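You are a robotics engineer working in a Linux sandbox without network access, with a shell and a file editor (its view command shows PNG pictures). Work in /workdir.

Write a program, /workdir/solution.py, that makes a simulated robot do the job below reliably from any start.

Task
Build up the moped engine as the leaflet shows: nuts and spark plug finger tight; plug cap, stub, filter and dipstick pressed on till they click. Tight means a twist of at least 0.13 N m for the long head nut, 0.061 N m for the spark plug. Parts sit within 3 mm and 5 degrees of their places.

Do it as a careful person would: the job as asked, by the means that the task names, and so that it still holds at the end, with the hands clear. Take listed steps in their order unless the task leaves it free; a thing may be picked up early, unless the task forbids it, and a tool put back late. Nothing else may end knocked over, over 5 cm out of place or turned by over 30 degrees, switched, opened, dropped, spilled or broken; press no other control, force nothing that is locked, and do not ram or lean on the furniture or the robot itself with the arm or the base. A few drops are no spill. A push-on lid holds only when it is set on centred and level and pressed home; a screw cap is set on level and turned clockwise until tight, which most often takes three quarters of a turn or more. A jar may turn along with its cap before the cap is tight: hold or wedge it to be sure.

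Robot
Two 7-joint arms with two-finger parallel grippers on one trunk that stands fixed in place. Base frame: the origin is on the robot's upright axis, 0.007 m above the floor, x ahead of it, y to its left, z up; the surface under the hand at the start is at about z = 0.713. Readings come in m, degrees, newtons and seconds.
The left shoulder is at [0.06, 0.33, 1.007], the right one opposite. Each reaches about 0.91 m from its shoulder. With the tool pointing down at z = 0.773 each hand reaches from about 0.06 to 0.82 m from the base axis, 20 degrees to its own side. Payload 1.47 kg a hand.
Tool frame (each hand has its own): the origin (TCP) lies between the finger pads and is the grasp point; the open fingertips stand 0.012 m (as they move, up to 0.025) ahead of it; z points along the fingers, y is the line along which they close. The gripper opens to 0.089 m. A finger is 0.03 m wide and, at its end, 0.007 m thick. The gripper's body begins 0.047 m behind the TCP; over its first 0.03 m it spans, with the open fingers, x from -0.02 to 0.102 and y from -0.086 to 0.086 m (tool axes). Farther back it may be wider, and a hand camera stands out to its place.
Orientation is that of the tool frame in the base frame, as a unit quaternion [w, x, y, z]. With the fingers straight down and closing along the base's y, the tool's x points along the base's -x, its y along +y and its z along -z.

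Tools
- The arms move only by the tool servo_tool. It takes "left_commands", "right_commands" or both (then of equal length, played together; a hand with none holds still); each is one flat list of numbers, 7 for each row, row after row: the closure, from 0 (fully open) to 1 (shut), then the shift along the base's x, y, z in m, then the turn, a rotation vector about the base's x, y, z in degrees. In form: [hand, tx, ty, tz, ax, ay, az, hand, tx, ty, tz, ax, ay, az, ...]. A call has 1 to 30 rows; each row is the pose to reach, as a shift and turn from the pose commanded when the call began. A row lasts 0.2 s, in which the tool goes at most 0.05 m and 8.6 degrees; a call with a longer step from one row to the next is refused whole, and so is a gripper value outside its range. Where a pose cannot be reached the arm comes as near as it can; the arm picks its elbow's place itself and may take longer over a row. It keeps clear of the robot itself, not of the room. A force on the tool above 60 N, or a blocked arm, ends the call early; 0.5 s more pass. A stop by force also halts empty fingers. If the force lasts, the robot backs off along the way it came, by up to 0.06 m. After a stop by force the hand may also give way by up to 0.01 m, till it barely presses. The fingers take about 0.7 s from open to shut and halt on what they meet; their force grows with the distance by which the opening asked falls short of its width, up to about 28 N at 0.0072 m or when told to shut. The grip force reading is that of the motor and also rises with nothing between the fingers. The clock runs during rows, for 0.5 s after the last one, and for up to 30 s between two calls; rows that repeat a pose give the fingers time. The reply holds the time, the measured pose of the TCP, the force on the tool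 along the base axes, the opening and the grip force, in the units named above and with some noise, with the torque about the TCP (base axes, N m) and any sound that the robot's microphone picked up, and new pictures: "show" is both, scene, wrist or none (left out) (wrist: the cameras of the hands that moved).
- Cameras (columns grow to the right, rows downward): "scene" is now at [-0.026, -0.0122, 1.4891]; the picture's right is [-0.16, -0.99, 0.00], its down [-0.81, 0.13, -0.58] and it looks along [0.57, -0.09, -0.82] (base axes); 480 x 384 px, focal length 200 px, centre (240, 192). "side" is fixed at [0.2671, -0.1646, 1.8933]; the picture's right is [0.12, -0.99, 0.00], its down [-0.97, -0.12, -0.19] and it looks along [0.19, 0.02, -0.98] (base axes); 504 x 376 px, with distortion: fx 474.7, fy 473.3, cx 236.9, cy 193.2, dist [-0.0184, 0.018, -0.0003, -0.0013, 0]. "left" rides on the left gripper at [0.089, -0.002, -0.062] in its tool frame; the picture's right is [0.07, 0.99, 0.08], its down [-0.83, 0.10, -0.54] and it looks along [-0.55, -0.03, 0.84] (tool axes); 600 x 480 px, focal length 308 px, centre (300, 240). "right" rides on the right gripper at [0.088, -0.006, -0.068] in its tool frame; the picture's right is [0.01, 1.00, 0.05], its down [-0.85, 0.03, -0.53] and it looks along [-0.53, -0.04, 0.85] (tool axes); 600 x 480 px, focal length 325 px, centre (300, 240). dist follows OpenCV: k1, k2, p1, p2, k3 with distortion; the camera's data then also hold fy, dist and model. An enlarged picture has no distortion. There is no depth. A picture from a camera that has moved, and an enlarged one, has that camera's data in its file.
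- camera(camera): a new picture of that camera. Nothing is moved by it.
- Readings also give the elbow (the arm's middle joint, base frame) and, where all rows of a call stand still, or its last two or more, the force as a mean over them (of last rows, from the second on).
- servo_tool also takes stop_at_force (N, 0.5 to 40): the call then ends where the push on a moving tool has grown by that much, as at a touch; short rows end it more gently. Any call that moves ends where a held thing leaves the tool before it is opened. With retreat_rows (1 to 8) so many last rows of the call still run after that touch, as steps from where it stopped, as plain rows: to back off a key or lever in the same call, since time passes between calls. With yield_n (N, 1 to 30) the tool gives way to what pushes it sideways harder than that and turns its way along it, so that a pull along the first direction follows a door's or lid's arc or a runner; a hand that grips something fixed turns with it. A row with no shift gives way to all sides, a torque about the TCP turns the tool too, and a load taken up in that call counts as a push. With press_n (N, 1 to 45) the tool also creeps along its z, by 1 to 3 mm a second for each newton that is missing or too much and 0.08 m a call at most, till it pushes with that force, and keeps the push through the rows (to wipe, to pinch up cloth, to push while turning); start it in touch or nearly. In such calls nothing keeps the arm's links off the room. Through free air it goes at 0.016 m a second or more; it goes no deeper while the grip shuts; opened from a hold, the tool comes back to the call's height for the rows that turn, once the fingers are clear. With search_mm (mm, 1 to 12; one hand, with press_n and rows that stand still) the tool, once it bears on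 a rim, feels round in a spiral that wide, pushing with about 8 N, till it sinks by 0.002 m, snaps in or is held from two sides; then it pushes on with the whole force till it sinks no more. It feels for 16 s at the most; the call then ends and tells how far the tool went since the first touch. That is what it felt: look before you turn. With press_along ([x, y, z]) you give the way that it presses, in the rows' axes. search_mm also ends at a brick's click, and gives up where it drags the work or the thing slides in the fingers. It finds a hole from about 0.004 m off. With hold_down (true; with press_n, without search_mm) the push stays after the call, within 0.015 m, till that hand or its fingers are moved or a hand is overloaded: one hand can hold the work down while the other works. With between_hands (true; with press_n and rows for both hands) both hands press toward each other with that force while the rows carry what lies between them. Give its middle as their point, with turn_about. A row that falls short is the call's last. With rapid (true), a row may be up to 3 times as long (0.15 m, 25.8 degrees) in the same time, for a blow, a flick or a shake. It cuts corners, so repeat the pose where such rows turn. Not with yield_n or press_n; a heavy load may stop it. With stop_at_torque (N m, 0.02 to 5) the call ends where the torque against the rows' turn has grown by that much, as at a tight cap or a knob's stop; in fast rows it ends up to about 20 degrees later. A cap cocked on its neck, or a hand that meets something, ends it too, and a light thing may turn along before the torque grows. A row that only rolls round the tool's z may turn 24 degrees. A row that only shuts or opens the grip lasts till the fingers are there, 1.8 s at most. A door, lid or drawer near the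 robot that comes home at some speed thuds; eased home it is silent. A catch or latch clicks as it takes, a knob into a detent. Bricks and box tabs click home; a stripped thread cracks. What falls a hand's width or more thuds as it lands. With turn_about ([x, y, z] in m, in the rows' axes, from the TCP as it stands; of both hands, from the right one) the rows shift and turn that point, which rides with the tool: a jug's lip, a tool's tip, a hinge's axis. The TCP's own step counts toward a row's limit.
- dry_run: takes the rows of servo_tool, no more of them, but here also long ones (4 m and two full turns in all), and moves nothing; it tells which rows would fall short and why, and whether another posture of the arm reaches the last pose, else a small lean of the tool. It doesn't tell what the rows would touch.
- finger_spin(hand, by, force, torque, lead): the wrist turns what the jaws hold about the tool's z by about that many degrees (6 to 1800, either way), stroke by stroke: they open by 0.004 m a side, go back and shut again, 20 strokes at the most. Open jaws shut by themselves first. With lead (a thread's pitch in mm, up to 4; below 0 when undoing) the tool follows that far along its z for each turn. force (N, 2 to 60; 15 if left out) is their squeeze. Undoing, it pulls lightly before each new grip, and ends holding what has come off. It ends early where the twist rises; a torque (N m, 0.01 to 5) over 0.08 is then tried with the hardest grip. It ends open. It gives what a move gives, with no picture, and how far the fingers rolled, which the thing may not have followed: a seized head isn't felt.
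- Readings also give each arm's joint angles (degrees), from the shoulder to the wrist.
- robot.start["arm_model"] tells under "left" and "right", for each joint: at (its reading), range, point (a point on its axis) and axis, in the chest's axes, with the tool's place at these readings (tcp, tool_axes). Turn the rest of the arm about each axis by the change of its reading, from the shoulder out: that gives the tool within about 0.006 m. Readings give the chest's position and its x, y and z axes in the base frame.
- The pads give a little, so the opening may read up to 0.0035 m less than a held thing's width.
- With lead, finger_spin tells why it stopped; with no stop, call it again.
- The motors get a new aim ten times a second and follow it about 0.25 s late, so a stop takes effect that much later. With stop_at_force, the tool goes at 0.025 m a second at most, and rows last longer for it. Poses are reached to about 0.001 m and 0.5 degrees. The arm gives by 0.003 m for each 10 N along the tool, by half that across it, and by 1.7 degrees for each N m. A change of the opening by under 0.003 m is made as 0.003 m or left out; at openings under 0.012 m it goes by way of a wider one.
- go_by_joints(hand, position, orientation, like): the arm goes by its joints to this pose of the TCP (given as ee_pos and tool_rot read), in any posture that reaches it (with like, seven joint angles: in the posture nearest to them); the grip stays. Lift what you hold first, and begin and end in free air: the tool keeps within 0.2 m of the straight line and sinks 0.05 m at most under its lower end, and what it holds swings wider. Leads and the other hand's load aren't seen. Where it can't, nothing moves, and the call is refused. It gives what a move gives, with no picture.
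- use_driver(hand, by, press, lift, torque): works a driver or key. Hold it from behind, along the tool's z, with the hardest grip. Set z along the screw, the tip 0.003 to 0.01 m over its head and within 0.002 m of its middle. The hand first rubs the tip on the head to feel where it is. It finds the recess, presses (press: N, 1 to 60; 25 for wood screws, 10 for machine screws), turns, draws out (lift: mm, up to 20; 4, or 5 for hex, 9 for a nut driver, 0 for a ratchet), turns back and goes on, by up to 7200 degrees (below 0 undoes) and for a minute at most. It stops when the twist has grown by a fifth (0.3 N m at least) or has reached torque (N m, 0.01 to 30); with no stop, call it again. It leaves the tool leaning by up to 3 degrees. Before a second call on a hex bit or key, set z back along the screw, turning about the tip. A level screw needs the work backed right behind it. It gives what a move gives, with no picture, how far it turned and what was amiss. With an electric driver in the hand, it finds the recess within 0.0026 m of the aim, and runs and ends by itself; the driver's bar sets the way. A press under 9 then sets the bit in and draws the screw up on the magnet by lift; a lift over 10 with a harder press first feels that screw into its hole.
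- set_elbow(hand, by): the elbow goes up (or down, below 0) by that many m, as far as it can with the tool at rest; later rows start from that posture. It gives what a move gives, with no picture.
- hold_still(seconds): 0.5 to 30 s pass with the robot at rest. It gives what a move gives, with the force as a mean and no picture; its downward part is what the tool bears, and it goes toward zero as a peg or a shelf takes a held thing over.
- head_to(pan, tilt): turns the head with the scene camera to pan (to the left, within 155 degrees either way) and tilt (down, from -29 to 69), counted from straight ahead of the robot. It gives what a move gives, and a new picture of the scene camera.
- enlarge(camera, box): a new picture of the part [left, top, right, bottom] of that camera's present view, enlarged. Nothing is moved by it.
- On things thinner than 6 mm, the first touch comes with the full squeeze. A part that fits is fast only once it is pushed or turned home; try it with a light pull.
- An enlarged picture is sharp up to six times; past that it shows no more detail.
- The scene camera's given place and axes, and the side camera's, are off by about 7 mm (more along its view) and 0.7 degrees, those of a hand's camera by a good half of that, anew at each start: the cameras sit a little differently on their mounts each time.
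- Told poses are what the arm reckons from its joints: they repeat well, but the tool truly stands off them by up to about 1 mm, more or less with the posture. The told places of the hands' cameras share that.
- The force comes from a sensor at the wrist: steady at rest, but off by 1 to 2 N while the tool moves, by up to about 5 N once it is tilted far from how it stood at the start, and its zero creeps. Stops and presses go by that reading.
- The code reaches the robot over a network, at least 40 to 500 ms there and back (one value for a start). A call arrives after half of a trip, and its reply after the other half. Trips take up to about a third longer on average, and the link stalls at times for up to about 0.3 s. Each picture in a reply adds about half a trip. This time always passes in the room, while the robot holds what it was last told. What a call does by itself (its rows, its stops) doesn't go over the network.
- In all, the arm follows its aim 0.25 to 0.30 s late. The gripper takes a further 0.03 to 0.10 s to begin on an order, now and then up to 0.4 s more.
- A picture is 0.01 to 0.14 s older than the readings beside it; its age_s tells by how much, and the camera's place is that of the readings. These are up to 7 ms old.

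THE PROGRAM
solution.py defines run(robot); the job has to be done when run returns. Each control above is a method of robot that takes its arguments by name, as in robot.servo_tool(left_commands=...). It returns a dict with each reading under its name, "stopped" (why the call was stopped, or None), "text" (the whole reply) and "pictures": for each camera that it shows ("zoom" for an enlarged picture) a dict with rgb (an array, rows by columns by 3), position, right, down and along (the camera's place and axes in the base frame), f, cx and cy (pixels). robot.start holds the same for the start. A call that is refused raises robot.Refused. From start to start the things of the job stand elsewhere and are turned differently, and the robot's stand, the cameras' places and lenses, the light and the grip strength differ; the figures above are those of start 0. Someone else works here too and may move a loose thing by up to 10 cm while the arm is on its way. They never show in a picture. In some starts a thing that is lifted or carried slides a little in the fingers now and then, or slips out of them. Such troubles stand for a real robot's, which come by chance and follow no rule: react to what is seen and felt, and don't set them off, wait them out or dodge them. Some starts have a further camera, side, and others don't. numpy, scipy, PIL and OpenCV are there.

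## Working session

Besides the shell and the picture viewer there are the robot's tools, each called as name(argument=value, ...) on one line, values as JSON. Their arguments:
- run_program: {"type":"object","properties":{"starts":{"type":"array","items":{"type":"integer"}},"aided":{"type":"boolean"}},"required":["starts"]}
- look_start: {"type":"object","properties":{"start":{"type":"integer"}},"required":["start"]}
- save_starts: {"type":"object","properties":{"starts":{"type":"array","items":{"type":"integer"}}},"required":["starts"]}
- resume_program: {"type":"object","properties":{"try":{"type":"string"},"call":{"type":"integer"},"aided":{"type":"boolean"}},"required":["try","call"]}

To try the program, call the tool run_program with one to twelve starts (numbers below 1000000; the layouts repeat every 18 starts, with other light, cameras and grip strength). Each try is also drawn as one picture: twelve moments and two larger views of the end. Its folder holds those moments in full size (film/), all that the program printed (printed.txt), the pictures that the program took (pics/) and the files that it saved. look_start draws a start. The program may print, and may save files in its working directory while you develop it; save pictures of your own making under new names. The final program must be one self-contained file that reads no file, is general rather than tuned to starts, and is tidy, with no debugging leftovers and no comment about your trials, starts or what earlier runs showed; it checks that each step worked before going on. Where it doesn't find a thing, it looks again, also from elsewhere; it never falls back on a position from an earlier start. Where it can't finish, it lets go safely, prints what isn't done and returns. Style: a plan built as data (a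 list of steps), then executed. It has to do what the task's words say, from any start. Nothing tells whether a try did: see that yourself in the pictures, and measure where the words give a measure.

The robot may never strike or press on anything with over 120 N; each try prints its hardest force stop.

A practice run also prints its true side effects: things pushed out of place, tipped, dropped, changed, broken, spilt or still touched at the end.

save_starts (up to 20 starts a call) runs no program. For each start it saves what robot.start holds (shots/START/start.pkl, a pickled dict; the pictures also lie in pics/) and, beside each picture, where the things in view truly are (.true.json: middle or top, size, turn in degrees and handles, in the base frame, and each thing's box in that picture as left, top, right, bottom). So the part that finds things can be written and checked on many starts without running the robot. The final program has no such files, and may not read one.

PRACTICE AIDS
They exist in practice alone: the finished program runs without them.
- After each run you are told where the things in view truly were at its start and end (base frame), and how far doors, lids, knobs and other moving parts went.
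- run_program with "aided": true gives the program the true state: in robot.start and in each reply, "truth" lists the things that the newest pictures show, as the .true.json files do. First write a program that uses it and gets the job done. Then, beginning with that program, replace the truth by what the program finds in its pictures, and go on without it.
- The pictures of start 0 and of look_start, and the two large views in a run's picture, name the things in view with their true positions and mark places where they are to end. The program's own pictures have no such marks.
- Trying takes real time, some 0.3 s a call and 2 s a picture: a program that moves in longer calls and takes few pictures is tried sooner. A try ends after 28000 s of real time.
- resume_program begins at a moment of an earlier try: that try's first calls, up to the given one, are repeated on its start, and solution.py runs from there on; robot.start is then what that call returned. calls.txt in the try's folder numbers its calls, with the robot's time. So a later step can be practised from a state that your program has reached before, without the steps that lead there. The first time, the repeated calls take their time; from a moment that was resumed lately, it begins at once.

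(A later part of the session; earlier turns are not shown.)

```bash
cd /workdir && cat src/90_job.py | head -420
```

```text
# ---------------------------------------------------------------- doing the job

# The depth of a hold that pinches a gasket up from the table, with the corners of leaning fingers.
PINCH = 0.25


def hand_pose(yaw, lean):
    """Fingers down, then leaning with the camera on the upper side if the lean is positive."""
    return turn(Z, yaw) @ turn(Y, lean) @ DOWN


def grasp_pose(lean, width, depth):
    """The tool pose with the origin amid the pads, whose lowest corner is then that far below it."""
    slope, side = np.tan(np.radians(abs(lean))) + 1e-9, np.copysign(1, lean)
    chord = -depth * slope, min(depth / slope, 2 * HALF_FINGER * np.hypot(1, slope) - depth * slope)
    corner = side * np.mean(chord), 0, -depth
    return shift(corner) @ hand_pose(0, lean) @ shift(side * HALF_FINGER, 0, -fingertip(width))


def touch_pose(yaw, lean, roll):
    """The pose of a hand that leans sideways too, with the lowest edge of its shut fingers at the origin."""
    turned = hand_pose(yaw, lean) @ turn(X, roll)
    corners = apply(turned, finger_shape(0).corners)
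    return shift(-corners[corners[:, 2] < corners[:, 2].min() + 0.5 * MM].mean(0)) @ turned


def awkwardness(grasp, part, place):
    """Grows as the hand leans, both where it takes the part and where it puts it."""
    return (angle((place @ inv(part.pose) @ grasp)[:3, 2], -Z) ** 2 + angle(grasp[:3, 2], -Z) ** 2 / 2) / 80 ** 2


def pick_way(grasp):
    return [grasp @ shift(-by * Z) for by in (0.06, 0.025, 0.003)] + [raised(grasp, 0.004)]


def drag_way(start, pull):
    over, halfway, end = start @ shift(-0.05 * Z), shift(pull / 2) @ start, shift(pull) @ start
    return [over, start, halfway, end, shift(pull) @ over]


class Job:
    def __init__(self, robot):
        self.robot, self.bench = robot, Bench()
        self.arms = right, left = [Arm(robot, self.bench, name) for name in ("right", "left")]
        right.other, left.other = left, right
        self.last, self.setbacks, self.rest, self.searched = right, 0, None, []

    def easiest(self, costs):
        """The index of the least cost. After a setback it is a fairly low one, so that the next try differs."""
        costs = costs + min(0.15 * self.setbacks, 0.5) * CHANCE.random(np.shape(costs))
        if not np.isfinite(costs).any():
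            raise Trouble("there is no room for a hand")
        return np.unravel_index(costs.argmin(), costs.shape)

    def turn_to(self, arm):
        arm.other.park()
        self.last = arm
        return arm

    def go(self, ways, gap, but=(), extra=0):
        """Takes a hand, so far open, to the start of the easiest of the ways. Returns its arm and the way's number."""
        which, k = self.easiest([arm.costs(ways, gap, but) + extra for arm in self.arms])
        arm = self.turn_to(self.arms[which])
        arm.travel(*ways[k])
        arm.set_gap(gap)
        return arm, k

    # ---- finding the parts

    def overview(self):
        picture = self.robot.head_to(pan=(0, 10, -10)[self.setbacks % 3], tilt=52)["pictures"]["scene"]
        return View(picture, told_pose(picture))

    def sweep(self, arm):
        """Views of the table from all round that arm's side; after a setback, from somewhat different places."""
        views, scatter = [], CHANCE.normal(0, (0.03, 0.03, 0, 15, 3), np.shape(SURVEY))
        self.turn_to(arm).set_gap(FULL_GAP)
        for x, y, z, yaw, lean in SURVEY + scatter * (self.setbacks > 0):
            options = [[shift(x, arm.side * (y - by), z) @ hand_pose(arm.side * yaw, lean)] for by in (0, 0.07, 0.14)]
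            costs = arm.costs(options, FULL_GAP) + (0, 0.1, 0.2)
            if np.isfinite(costs.min()):
                arm.travel(*options[costs.argmin()])
                views.append(arm.look())
        arm.park()
        return views

    def sweep_all(self):
        return [view for arm in self.arms for view in self.sweep(arm)]

    def feel_engine(self):
        """How much higher than it was seen the crankcase's top is felt to be."""
        spot = apply(self.bench.engine.pose, np.multiply((*BARE_CASE, CASE_TOP), self.bench.size)) + fingertip(0) * Z
        ways = [[shift(spot + by * Z) @ hand_pose(yaw, 0) for by in (0.05, 0.009)] for yaw in range(0, 360, 30)]
        arm, k = self.go(ways, 0)
        arm.move(ways[k][1])
        touched = arm.feel(raised(ways[k][1], -0.018), 3, 0.004)
        error = arm.tool[2, 3] - spot[2]
        print("  felt engine", round(error / MM, 1))  #D
        arm.move(ways[k][0])
        if not touched:
            raise Trouble("the engine is not where it seemed to be")
        return error

    def survey(self):
        """Finds the table, the engine and the kit, and trues up the hand cameras on the way."""
        bench, spots = self.bench, []
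        bench.find_table(self.overview())
        bench.keep_above(220)
        for arm in self.arms:
            arm.park()
        overview = self.overview()
        bench.find_table(overview)
        sweeps = {arm: self.sweep(arm) for arm in self.arms}
        for arm, own in sweeps.items():
            correction, seen = calibrate(own)
            arm.adjust(own, correction)
            spots += list(seen)
        views = sum(sweeps.values(), [])
        bench.find_engine(views, np.array(spots))
        bench.find_leaflet(overview, views)
        bench.keep_above(75)
        bench.lift(self.feel_engine())
        for arm, own in sweeps.items():
            print("  camera off", round(bench.height_error(own) / MM, 1))  #D
            arm.adjust(own, shift(bench.height_error(own) * Z))
            arm.ground = np.median([bench.ground(view) for view in own], 0)
        bench.find_table(overview, views)
        bench.find_kit(views)

    def view_of(self, part):
        """Takes a hand to where its camera sees the part from close by."""
        poses = [shift(part.middle) @ hand_pose(yaw, lean) @ shift(-0.02, 0, -distance)
                 for distance in (0.13, 0.22) for lean in (20, 0, 40) for yaw in range(0, 360, 30)]
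        return self.view_from(poses, np.repeat([0, 0.1, 0.1, 0.2, 0.3, 0.3], 12), part)

    def view_from(self, poses, costs, part):
        """A view of the part from the easiest of the tool poses from which nothing hides it."""
        hidden = np.array([self.bench.hidden_share(part, apply(T, self.last.eye)) for T in poses])
        arm = self.go([[T] for T in poses], 0.06, extra=costs + 3 * hidden)[0]
        return arm.look(part.middle + grid(*[part.shape.radius + 0.01] * 2))

    def inspect(self, part, in_doubt):
        """Looks at a part from close by, from two sides if in doubt, and corrects its pose. Tells how well it fits."""
        bench, kind, views, level = self.bench, part.kind, [self.view_of(part)], part.bottom - self.bench.height
        rests = [resting(part.shape, part.pose, level)]
        fit = bench.recognise(kind, part.middle, views, rests, 8 * MM, bench.fixtures, (3, 3, 0, 0, 0, 8))
        note("locate", part, fit, views)  #D
        if in_doubt or fit.score < 0.55:
            beside = [self.last.tool @ shift(by * Y) for by in (-0.08, 0.08, -0.04, 0.04)]
            views.append(self.view_from(beside, (0, 0, 0.5, 0.5), part))
            levels = np.unique(np.maximum(level + np.arange(-10, 11, 5) * MM, 0))
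            rests += [resting(part.shape, turned, z) for turned in attitudes(kind) for z in levels]
            reach = max(15 * MM, part.shape.radius / 2)
            fit = bench.recognise(kind, part.middle, views, rests, reach, bench.fixtures, (3, 3, 2, 4, 4, 8))
            if 0.2 < fit.score < 0.65:
                fit = ranked([fit, bench.leaning(kind, fit.pose, views)])[0]
            note("again", part, fit, views)  #D
            print("  lies", round(angle(fit.pose[:3, 2], Z), 1), round((Thing(part.shape, fit.pose).bottom - bench.height) / MM, 1))  #D
        part.pose = fit.pose
        if part.tilt < max(2.5, np.degrees(1.2 * MM / part.shape.radius)):
            part.pose = shift(part.middle) @ turn(Z, heading(part.pose[:, 0])) @ shift(-part.shape.middle)
        support = bench.tops([part.middle])[0, 2]
        if -8 * MM < part.bottom - bench.height < 2 * MM:
            part.pose = raised(part.pose, bench.height - part.bottom)
        elif abs(part.bottom - support) < 2 * MM:
            part.pose = raised(part.pose, support - part.bottom)
        return fit.score

    def look_round(self, arm):
        """Whole views from above where the hand is."""
        views, place = [], np.r_[arm.tool[:2, 3], self.bench.height]
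        for lean in (35, 10, -5):
            options = [[shift(place) @ hand_pose(yaw, lean) @ shift(-0.3 * Z)] for yaw in range(0, 360, 30)]
            with suppress(Trouble):
                views.append(self.go(options, FULL_GAP)[0].look())
        return views

    def leads(self, kind):
        """What may be a loose part of that kind: one that is known, then what views from near and far suggest."""
        def promise(fit):
            return fit.score * 0.6 ** sum(norm(fit.pose[:3, 3] - place) < 0.015 for place in self.searched)

        bench = self.bench
        yield from [part for part in bench.all_of(kind) if part not in bench.mounted][:1]
        for look in (lambda: self.look_round(self.last), self.sweep_all):
            views, trusted = look(), bench.fixtures if self.setbacks % 3 == 2 else bench.things()
            fits = bench.find(kind, views, 2, trusted) if views else []
            if self.setbacks > 1:
                fits += bench.find_on_tops(kind, views, trusted)
            print("  leads", [(round(f.score, 2), f.pose[:3, 3].round(3)) for f in fits[:3]])  #D
            for fit in sorted((fit for fit in fits if fit.score > 0.2), key=promise, reverse=True)[:3]:
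                self.searched.append(fit.pose[:3, 3])
                bench.parts.append(Thing(bench.shape(kind), fit.pose, kind))
                yield bench.parts[-1]

    def locate(self, kind):
        """A loose part of that kind, just seen from close by."""
        for part in self.leads(kind):
            try:
                score = self.inspect(part, self.setbacks or self.searched)
                if 0.35 < score < 0.58:
                    score = self.inspect(part, True)
            finally:
                self.bench.parts.remove(part)
            if score > 0.56 - 0.012 * self.setbacks:
                self.bench.confirm(part)
                return part
        raise Trouble(f"no {kind.name} is to be seen")

    # ---- taking and putting

    def seat(self, step):
        return self.bench.engine.pose @ shift(np.multiply(step.seat, self.bench.size))

    def height(self, part, step):
        """How far the part is above its seat, in mm of the nominal size."""
        return (part.pose - self.seat(step))[2, 3] / self.bench.size

    def seat_way(self, step, tool):
        """The way to a tool pose that holds the part in its seat; it begins where the camera sees past the part."""
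        size = self.bench.size
        clear, loose = (step.mouth - step.seat[2]) * size, step.loose * size
        away = unit(np.maximum(tool[:3, :3] @ (-0.85, 0, -0.53), (-1, -1, 0)))
        way = [raised(tool, by) for by in (clear + 0.025, clear, (clear + loose) / 2, loose)]
        return [shift(0.075 * away) @ way[0], *way] if step.hold.width > 50 else way

    def grasps(self, part, hold):
        """Families of tool poses that grip the part where it rests; those of one family hold it alike."""
        size, frame, stands = self.bench.size, np.eye(4), part.tilt < 25
        floor = self.bench.height if stands and not self.setbacks else part.bottom
        if stands:
            frame, families = pose(part.pose[:3, :3]), [range(0, 360, part.kind.period or 15)]
        else:
            families = heading(part.pose[:, 2 if part.tilt < 150 else 0]) + np.array([[0], [180]])
        least, most = hold.lean if hold.depth == PINCH else 0, hold.lean if stands else 90
        leans = [lean for lean in (0, 10, 20, 30, 42, 54, -10, -20, -30) if least <= abs(lean) <= most]
        for z, lean in itertools.product(hold.heights, leans):
            point = apply(part.pose, z * size * Z)
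            point[2] = max(point[2], part.top - JAW_DEPTH)
            depth = hold.depth * size if part.is_flat else min(hold.depth * size, point[2] - floor - 0.5 * MM)
            grasps = [shift(x * size * X) @ grasp_pose(lean, hold.width * size, depth) for x in hold.offsets]
            if not stands and lean > 25 and point[2] > floor + 13 * MM:
                grasps.append(hand_pose(0, lean) @ shift((4 * MM - fingertip(hold.width * size)) * Z))
            for yaws, grasp in itertools.product(families, grasps):
                yield [shift(point) @ frame @ turn(Z, yaw + hold.skew) @ grasp for yaw in yaws]

    def choose(self, part, hold, places, way, lean_cost):
        """The easiest way to take the part to one of the places: its cost, the arm, the grasp and the place."""
        width, families = hold.width * self.bench.size, np.array(list(self.grasps(part, hold)))
        grasps, options = families.reshape(-1, 4, 4), [(np.finfo(float).max, None, None, None)]
        for arm in self.arms:
            picks = arm.costs([pick_way(grasp) for grasp in grasps], width + OPENING, [part])
            picks[self.bench.crowding(carried(grasps, arm.hand(width)), [part]).max(1) > 1.35] = np.inf
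            picks[[(part.distance(hand[:, :3]) < hand[:, 3] - 2 * MM).any()
                   for hand in carried(grasps, arm.hand(width + OPENING))]] = np.inf
            for family, pick in zip(families, picks.reshape(len(families), -1)):
                if np.isfinite(pick.min()):
                    grasp = family[self.easiest(pick)[0]]
                    put = arm.costs([way(tool) for tool in places @ inv(part.pose) @ grasp], width + OPENING, [part])
                    cost = lean_cost * awkwardness(grasp, part, places[0]) + pick.min() + put.min()
                    options.append((cost, arm, grasp, places[put.argmin()]))
        return options[self.easiest([option[0] for option in options])[0]]

    def shut_on(self, arm, part, grasp, hold):
        """Takes the fingers the last bit down, feeling for the ground if they end close to it, and shuts them."""
        width = hold.width * self.bench.size
        reach = (fingertip(width + OPENING) - fingertip(width)) * grasp[2, 2]
        is_low = -0.5 * MM < Thing(finger_shape(width), grasp).bottom - part.bottom < MM or hold.depth == PINCH
        if arm.feel(raised(grasp, -reach - 3 * MM if is_low else 0), 3, 0.008):
            if hold.depth == PINCH:
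                return arm.pinch(width - SQUEEZE)
            arm.move(raised(arm.tool, reach + 0.5 * MM))
        arm.set_gap(0 if hold.skew else width - SQUEEZE)

    def sight_part(self, arm, part):
        """Corrects the pose of the part that the hand is over, unless something hides it. Returns the correction."""
        view, screens = arm.look(part.middle + grid(*[part.shape.radius + 0.005] * 2)), self.bench.fixtures
        fit = search(part.shape, [part.pose], grid(4 * MM, 0.5 * MM), [view], 0.5 * MM, screens, 200)[0]
        fit = refine(part.shape, fit.pose, [view], (2, 2, 0.2, 0, 0, 5), 1.5 * MM, screens)
        note("hover", part, fit, [view])  #D
        if fit.score > 0.38 - 0.06 * min(self.setbacks, 3):
            correction, part.pose = fit.pose @ inv(part.pose), fit.pose
            return correction
        if self.bench.hidden_share(part, view.eye) > 0.5:
            return np.eye(4)
        raise Trouble(f"the {part.kind.name} has been moved")

    def pick(self, arm, part, grasp, hold):
        bench, width = self.bench, hold.width * self.bench.size
        self.turn_to(arm).set_gap(width + OPENING)
        arm.travel(*pick_way(grasp))
        grasp = self.sight_part(arm, part) @ grasp
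        arm.move(grasp @ shift(-0.03 * Z))
        if arm.feel(raised(grasp, 3 * MM)):
            tips = [(0, side * (width / 2 + OPENING), fingertip(width)) for side in (-1, 1)]
            bench.keep_off(apply(grasp, tips), part.top)
        else:
            self.shut_on(arm, part, grasp, hold)
            print("  gripped", round(arm.gap / bench.size, 1), ((arm.tool - grasp)[:3, 3] / MM).round(1))  #D
            if (3 * MM if hold.skew and not part.is_flat else width - 4 * MM) < arm.gap < width + 4 * MM:
                self.rest = part.pose
                arm.take(part)
                arm.grip[1, 3] -= apply(arm.grip, hold.heights[0] * bench.size * Z)[1]
                on_engine = part.bottom > bench.height + 0.05
                if not arm.feel(raised(arm.tool, 0.03 + on_engine * max(bench.engine.top - part.bottom, 0)), 20):
                    return
            arm.held = None
            arm.set_gap(width + OPENING)
        arm.move(grasp @ shift(-0.06 * Z))
        raise Trouble(f"the fingers did not get the {part.kind.name}")

    def measure_grip(self, arm):
        """Sees how the part sits in the fingers, and tells whether it has slid."""
        part, axes = arm.held, arm.tool[:3, :3]
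        view = arm.look(part.middle + grid(*[0.7 * part.shape.radius + 5 * MM] * 2, (X, Y, Z)))
        screens, pads = self.bench.fixtures, apply(arm.tool, (fingertip(arm.gap) - 5 * MM) * Z)
        rolled, guesses = [part.pose @ roll for roll in rolls(part.kind)], [part.pose]

        def slid(fit):
            return min(norm(apply(fit.pose - T, part.shape.corners), axis=1).max() for T in rolled) / MM

        for tilts, reach in (([0], 0), ([0], 4 * MM), (range(-21, 22, 3), 4 * MM), (range(-21, 22, 3), 10 * MM)):
            poses = [about(pads, turn(axes[:, 1], by)) @ T for by in tilts for T in rolled]
            offsets = grid(reach, 0.8 * MM, axes.T[::2])[:, None] + grid(0.8 * MM, 0.4 * MM, [axes[:, 1]])
            rough = search(part.shape, poses, offsets.reshape(-1, 3), [view], 0.4 * MM, screens, 200)
            guesses += [fit.pose for fit in rough[:3]]
        fits = [refine(part.shape, T, [view], (1, 0.3, 1, 1, 3, 1), 1.5 * MM, screens, axes) for T in guesses]
        fit = max(fits, key=lambda fit: fit.score - 0.018 * slid(fit) + 0.02 * (fit is fits[0]))
        note("grip", part, fit, [view], arm.tool)  #D
        if fit.score < 0.35 + 0.01 * slid(fit):
            return False
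        arm.grip, part.pose = inv(arm.tool) @ fit.pose, fit.pose
        return slid(fit) > 2.5

    def put_down(self, arm, places):
        """Sets the held part down at the easiest of the places."""
        part = arm.held
        self.measure_grip(arm)
        ways = [pick_way(raised(place, by) @ inv(arm.grip)) for by in (2 * MM, 10 * MM) for place in places]
        k, = self.easiest(arm.costs(ways, arm.gap + OPENING, [part]) + np.repeat([0, 1], len(places)))
        place = places[k % len(places)]
        arm.travel(raised(ways[k][-1], 0.04), ways[k][-1])
        self.measure_grip(arm)
        arm.feel(raised(place, -5 * MM) @ inv(arm.grip), speed=0.015)
        arm.release()
        part.pose = place
        arm.move(pick_way(arm.tool)[0])

    def holds(self, part, hold):
        """The holds that will do to put the part on, the best first: a gasket may be held anywhere round its edge."""
        yield hold
        if part.is_flat:
            for depth, lean in ((3.5, hold.lean), (PINCH, 42), (PINCH, 30)):
                hold = hold._replace(offsets=(0, -13, 13, -22, 22), depth=depth, lean=lean)
                yield hold
                yield hold._replace(width=np.ptp(part.shape.corners[:, 0]) / self.bench.size, skew=90)

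    def makeshift_holds(self, part, hold):
        """Holds at the part's middle, from all sides, that will do to get it out of a corner."""
        for skew in (0, 90, 30, -30, 60, -60):
            hold = hold._replace(heights=[part.shape.middle[2] / self.bench.size], lean=55, skew=skew)
            closing = next(self.grasps(part, hold))[0][:3, 1]
            width = np.ptp(apply(part.pose, part.shape.corners) @ closing)
            if width + OPENING < FULL_GAP:
                yield hold._replace(width=width / self.bench.size)

    def handy_places(self, part, step, seats):
        """Bare places on the table from which the part, resting as it does, is easy to take to its seat."""
        gap, places = step.hold.width * self.bench.size + OPENING, self.bench.free_places(part, part.pose)
        grasps = [family[0] for family in self.grasps(part, step.hold)]
        handy = inv(part.pose) @ min(grasps, key=lambda grasp: awkwardness(grasp, part, seats[0]))
        onward = np.min([arm.costs([pick_way(T) for T in places @ handy], gap, [part])
                         + arm.costs([self.seat_way(step, T) for T in seats @ handy], gap, [part]).min()
                         for arm in self.arms], 0)
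        return places[np.argsort(onward)[:12]]

    def set_aside(self, part, step, seats):
        """Moves a part that lies awkwardly to a handier place; one that has tumbled is turned toward upright."""
        rests = [part.pose]
        if part.tilt > step.hold.lean + 45:
            tilts = sorted({side * tilt for tilt, _ in part.kind.rests for side in (1, -1)}, key=abs)
            rests = [turn(Y, tilt) for tilt in tilts]
            if part.is_squat and part.tilt < 110:
                rests.insert(1, turn(np.cross(part.pose[:3, 2], Z), part.tilt - 45) @ part.pose)
        choices = [self.handy_places(part, step, seats) if angle(rest[2, :3], part.pose[2, :3]) < 8
                   else self.bench.free_places(part, rest)[:36] for rest in rests]
        for places, hold in itertools.product(choices, (step.hold, *self.makeshift_holds(part, step.hold))):
            cost, arm, grasp, _ = self.choose(part, hold, places, pick_way, 0.6)
            if arm:
                print("  aside", round(angle(places[0][:3, 2], Z)), hold.skew, round(cost, 2), arm.name, round(angle(grasp[:3, 2], -Z)))  #D
                self.pick(arm, part, grasp, hold)
                return self.put_down(arm, places)
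        if part.bottom > self.bench.height + 8 * MM:
            raise Trouble(f"there is no room to grip the {part.kind.name}")
        self.drag(part)

    def drag(self, part):
        """Drags a part out of a tight spot with an edge of the shut fingers on its top; a flat one by its lower rim."""
        for arm in self.arms:
            arm.set_gap(0)
        rim = apply(part.pose, self.bench.size * disc(*part.kind.face, 12))
        spot = shift(*(rim[rim[:, 2].argmin()] if part.is_flat else part.middle)[:2], part.top + 4 * MM)
        turns = np.array(list(itertools.product(range(0, 360, 20), (0, -25, 25, 45), (0, -25, 25, -45, 45))))
        starts, leaning = np.array([spot @ touch_pose(*by) for by in turns]), abs(turns[:, 1:]).sum(1) / 50
        costs = leaning + np.min([arm.costs(starts[:, None], 0, [part]) for arm in self.arms], 0)
        options = list(itertools.product(np.argsort(costs)[:30], zip(*self.bench.lanes(part))))
        ways = [drag_way(starts[k], pull) for k, (pull, _) in options]
        arm, k = self.go(ways, 0, [part], [leaning[k] + cramped for k, (_, cramped) in options])
        _, start, _, end, away = ways[k]
        print("  drag", turns[options[k][0]], ((end - start)[:2, 3] / MM).round(), (apply(inv(self.bench.engine.pose), part.middle) / MM).round())  #D
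        arm.feel(start)
        arm.feel(raised(start, self.bench.height - spot[2, 3] - 2 * MM), speed=0.012)
        arm.check(arm.straight(end @ inv(start) @ arm.aim, 0.015, press_n=5, press_along=[0, 0, -1]))
        part.pose = end @ inv(start) @ part.pose
        arm.move(end)
        arm.move(away)

    def insert(self, arm, step, turned):
        """Brings the held part over its seat, feels it onto what guides it, slides it down and lets go."""
        bench, part = self.bench, arm.held
```

```bash
cd /workdir && cat src/90_job.py | tail -n +420
```

```text
        bench, part = self.bench, arm.held
        clear, bench.clicked = step.mouth - step.seat[2], False

        def tool(height=0):
            return raised(self.seat(step) @ turned @ inv(arm.grip), height * bench.size)

        def report(tag):  #D
            print("  " + tag, ((part.pose - self.seat(step))[:3, 3] / bench.size).round(1))  #D
        def lower():
            heights = np.arange(step.loose, -4, -0.5)
            hand = np.r_[arm.hand(arm.gap), arm.hand(arm.gap + OPENING)]
            free = bench.crowding(carried(np.array([tool(h) for h in heights]), hand), [part]).max(1) < 0.85
            lowest = heights[max(np.cumprod(free).sum() - 1, 0)]
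            arm.move(tool(clear + 20))
            touched = arm.feel(tool(clear + 3)) or arm.feel(tool(lowest), speed=0.012)
            touched = touched or self.height(part, step) > lowest + 1
            report(f"low {lowest} felt")  #D
            if self.measure_grip(arm) and self.height(part, step) > clear - 15:
                return False
            if touched and clear - 4 < self.height(part, step) < clear + 3.5:
                arm.bear_down(8, 2, search_mm=3)
                report("searched")  #D
            elif touched and step.loose < self.height(part, step) < clear:
                arm.bear_down(step.hold.push, 10, yield_n=2)
                report("pushed")  #D
            astray = norm((part.pose - self.seat(step))[:2, 3])
            return self.height(part, step) < clear - 3 and astray < 4 * MM

        arm.travel(*self.seat_way(step, tool()))
        for attempt in range(4):
            self.measure_grip(arm)
            bench.sight_engine(arm.look(apply(self.seat(step), grid(0.05, 0.05) + clear * bench.size * Z)), arm.name)
            with suppress(Slipped):
                if not lower():
                    arm.move(raised(arm.tool, (clear + 20 - self.height(part, step)) * bench.size))
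                    arm.move(self.seat_way(step, tool())[0])
                    continue
            arm.release()
            part.pose = arm.tool @ arm.grip
            arm.move(raised(arm.tool, (clear + 30 - self.height(part, step)) * bench.size))
            return
        raise Trouble(f"the {part.kind.name} does not go on")

    def bring(self, step):
        """Finds the part and leaves it on what guides it to its seat."""
        turns = np.array([turn(Z, by) for by in range(0, 360, 180 if step.kind.period == 180 else 15)])
        seats = self.seat(step) @ turns
        for tolerable in (0.6 if step.hold.width < 50 and self.setbacks % 3 == 2 else 1.3, 2, 3, 3, 3):
            part = self.locate(step.kind)
            for hold in self.holds(part, step.hold):
                cost, arm, grasp, seat = self.choose(part, hold, seats, lambda tool: self.seat_way(step, tool), 1.5)
                print("  plan", hold.skew, arm and (round(cost, 2), arm.name, round(angle(grasp[:3, 2], -Z)), round(angle(grasp[:3, 2], -part.pose[:3, 2])), (apply(inv(part.pose) @ grasp, 0.015 * Z) / MM).round()))  #D
                if cost < tolerable and not (is_casting(part.kind) and part.tilt > 25):
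                    self.pick(arm, part, grasp, hold)
                    self.insert(arm, step, inv(self.seat(step)) @ seat)
                    return part
            if part.is_flat:
                self.drag(part)
            else:
                self.set_aside(part, step, seats)
        raise Trouble(f"the {step.kind.name} cannot be taken to its seat")

    # ---- fastening

    def find_on_seat(self, arm, part, step):
        """Sees where on the way down to its seat the part is."""
        bench = self.bench
        view = arm.look(apply(self.seat(step), part.shape.middle + grid(0.05, 0.05) + step.loose / 3 * bench.size * Z))
        bench.sight_engine(view, arm.name)
        seat, screens = self.seat(step), bench.fixtures
        poses = [seat @ roll for roll in rolls(part.kind)]
        heights = np.arange(-4, step.mouth - step.seat[2], 0.5)[:, None, None] * bench.size * Z
        offsets = heights + grid(1.2 * MM, 0.4 * MM, [unit(np.cross(seat[:3, 3] - view.eye, Z))])
        fit = search(part.shape, poses, offsets.reshape(-1, 3), [view], 0.6 * MM, screens, 200)[0]
        fit = refine(part.shape, fit.pose, [view], (0.1, 0.1, 2, 0.5, 0.5, 3), 1.5 * MM, screens)
        if part.kind is WASHER:
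            fit = bench.by_colour(part.kind, fit, [view], screens)
        note("after", Thing(part.shape, seat, part.kind), fit, [view], screens=screens)  #D
        if fit.score < 0.27:
            raise Trouble(f"the {part.kind.name} is not on its seat")
        part.pose = fit.pose

    def come_over(self, part, step, height, gap, leans=(0, 15, -15, 30), depth=0.1):
        """Takes a hand over the part. Returns its arm, and the pose with the fingertips that deep past that height."""
        size, options = self.bench.size, list(itertools.product(range(0, 360, 30), leans, (0.035, 0.012)))
        clear = max(step.mouth - step.seat[2], part.shape.corners[:, 2].max() / size) * size - height * size

        def tool(yaw, lean, by=0):
            tips = raised(self.seat(step), (self.height(part, step) + height) * size + by)
            return tips @ turn(Z, yaw) @ grasp_pose(lean, gap, depth * size)

        ways = [[tool(yaw, lean, by) for by in (clear + room, 0.004)] for yaw, lean, room in options]
        arm, k = self.go(ways, gap, [part], [abs(lean) / 20 - 20 * room for _, lean, room in options])
        self.find_on_seat(arm, part, step)
        return arm, tool(*options[k][:2])

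    def slide(self, part, step):
        """Pushes a gasket down the studs with the edges of both fingers, which are level if there is room."""
        size, gaps = self.bench.size, np.tile(step.fasten.gaps, 4) * self.bench.size

        def way(k):
            lean, past_middle = (90, 14 * MM) if k < 4 else (78, 2 * MM)
            down = (self.seat(step) @ shift(1.5 * size * Z) @ hand_pose(90 * k, lean)
                    @ shift(HALF_FINGER, 0, past_middle - fingertip(gaps[k])))
            return [raised(down, 0.055) @ shift(-0.06 * Z), *(raised(down, by) for by in (0.055, 0.025, 0.002))]

        arm, k = self.go([way(k) for k in range(8)], 0.066, [part], np.repeat([0, 1], 4))
        self.bench.sight_engine(arm.look(), arm.name)
        home = not arm.feel(way(k)[1])
        if home:
            self.bench.sight_engine(arm.look(), arm.name)
            arm.set_gap(gaps[k])
            home = arm.shove(raised(way(k)[-1], -0.002))
            arm.feel(raised(arm.tool, 0.008), 20)
            arm.set_gap(0.066)
            arm.move(way(k)[1])
        arm.move(way(k)[0])
        if not home:
            raise Trouble(f"the {part.kind.name} sticks")

    def push(self, part, step):
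        arm, tool = self.come_over(part, step, step.fasten.height, step.fasten.gap * self.bench.size)
        above = arm.tool
        home = arm.shove(raised(tool, -self.height(part, step) * self.bench.size))
        arm.move(above)
        if not home:
            raise Trouble(f"the {part.kind.name} sticks")

    def screw(self, part, step):
        gap = step.hold.width * self.bench.size + OPENING
        arm, tool = self.come_over(part, step, step.fasten.height, gap, leans=[0])
        above = arm.tool
        arm.move(raised(tool, 0.025))
        stopped = "in the way" if arm.feel(tool) else ""
        for _ in range(4):
            stopped = stopped or arm.call("finger_spin", hand=arm.name, by=1800, lead=step.fasten.pitch,
                                          torque=step.fasten.torque)
        print("  spun", ((arm.tool - tool)[:3, 3] / MM).round(1))  #D
        arm.set_gap(gap)
        arm.move(raised(arm.tool, (above - arm.tool)[2, 3]))
        if "torque asked for" not in stopped:
            raise Trouble(f"the {part.kind.name} is not tight")

    def press(self, part, step):
        """Presses a part home. If it makes no click, it is tried with a pull and then pressed once more."""
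        if not self.clicks_home(part, step, FULL_PUSH):
            fast = self.holds_fast(part, step)
            if not self.clicks_home(part, step, FULL_PUSH + 8) and not fast:
                raise Trouble(f"the {part.kind.name} has not clicked")

    def clicks_home(self, part, step, most):
        """Pushes on a part's top, with up to that force, and tells whether it has been heard to click."""
        arm, tool = self.come_over(part, step, step.fasten.height, 0)
        above = arm.tool
        arm.move(raised(tool, 8 * MM))
        arm.feel(raised(tool, -10 * MM), speed=0.008)
        print("  touched", ((arm.tool - tool)[:3, 3] / MM).round(1), round(angle(tool[:3, 2], -Z)))  #D
        arm.push_till_click(most)
        arm.move(raised(arm.tool, (above - arm.tool)[2, 3]))
        return self.bench.clicked

    def holds_fast(self, part, step):
        """Tries a part with a pull, and sets it straight if it comes along."""
        width = step.hold.width * self.bench.size
        arm, tool = self.come_over(part, step, step.hold.heights[0], width + OPENING, depth=step.hold.depth)
        above = arm.tool
        arm.feel(tool)
        arm.set_gap(width - SQUEEZE)
        arm.straight(raised(tool, 6 * MM), 0.005)
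        fast = (arm.tool - tool)[2, 3] < 2 * MM
        print("  pulled", fast, ((arm.tool - tool)[:3, 3] / MM).round(1))  #D
        arm.straight(tool, 0.01)
        arm.set_gap(width + OPENING)
        arm.move(above)
        return fast

    def finish(self, part, step):
        """Fastens the part and makes sure that it is home. What will not slide is left for the next part to push."""
        fasten = {Slide: self.slide, Push: self.push, Screw: self.screw, Press: self.press}.get(type(step.fasten))
        for tries_left in (3, 2, 1, 0):
            left_to_next = fasten == self.slide and not tries_left
            try:
                if fasten and not left_to_next:
                    fasten(part, step)
                elif tries_left < 3:
                    self.view_of(part)
                self.find_on_seat(self.last, part, step)
                tolerance = 4.2 - 0.5 * tries_left if fasten == self.screw else 6
                if abs(self.height(part, step)) > tolerance and not left_to_next:
                    raise Trouble(f"the {part.kind.name} is not home")
                part.pose = shift(self.seat(step)[:3, 3]) @ turn(Z, heading(part.pose[:, 0]))
                return self.bench.mounted.append(part)
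            except Trouble as trouble:
                if not tries_left:
                    raise
                self.setback(trouble)

    # ---- the steps

    def setback(self, trouble):
        """Counts a trouble, and takes an empty hand off what it may touch."""
        print(f"Setback: {trouble}.")
        self.setbacks += 1
        arm = self.last
        if not arm.held and self.bench.crowding(carried(arm.tool[None], arm.hand(arm.gap))).max() > 0:
            with suppress(Trouble):
                arm.set_gap(arm.gap + 4 * MM)
                arm.straight(raised(arm.tool, 0.06), 0.025)

    def let_go(self):
        """Sets down what a hand may hold: on the bare table if it gets there, else on what is below it."""
        for arm in self.arms:
            if arm.held:
                with suppress(Trouble):
                    self.put_down(arm, self.bench.free_places(arm.held, self.rest))
            if arm.held:
                with suppress(Trouble):
                    above = arm.tool
                    arm.feel(raised(above, self.bench.height - arm.held.bottom))
                    arm.release()
                    arm.move(above)

    def fit(self, step):
        """Does a step. As setbacks add up, what was felt is forgotten and what was seen is looked for anew."""
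        if self.setbacks % 4 == 0:
            self.bench.unexplored = []
        elif self.setbacks % 4 == 2:
            self.bench.find_kit(self.sweep_all())
        self.finish(self.bring(step), step)

    def persist(self, action, *arguments):
        """Tries an action till it works or has met too many setbacks."""
        self.setbacks, self.searched = 0, []
        while True:
            try:
                return action(*arguments)
            except Trouble as trouble:
                self.setback(trouble)
                self.let_go()
                if self.setbacks >= 14:
                    raise


def run(robot):
    job, steps = Job(robot), list(PLAN)
    try:
        job.persist(job.survey)
        while steps:
            job.persist(job.fit, steps[0])
            steps.pop(0)
        print("The engine is built up.")
    except Trouble as trouble:
        print(f"Stopped: {trouble}. Not done: {', '.join(step.kind.name for step in steps)}.")
    for arm in (job.last, job.last.other):
        with suppress(Trouble):
            arm.park()
```

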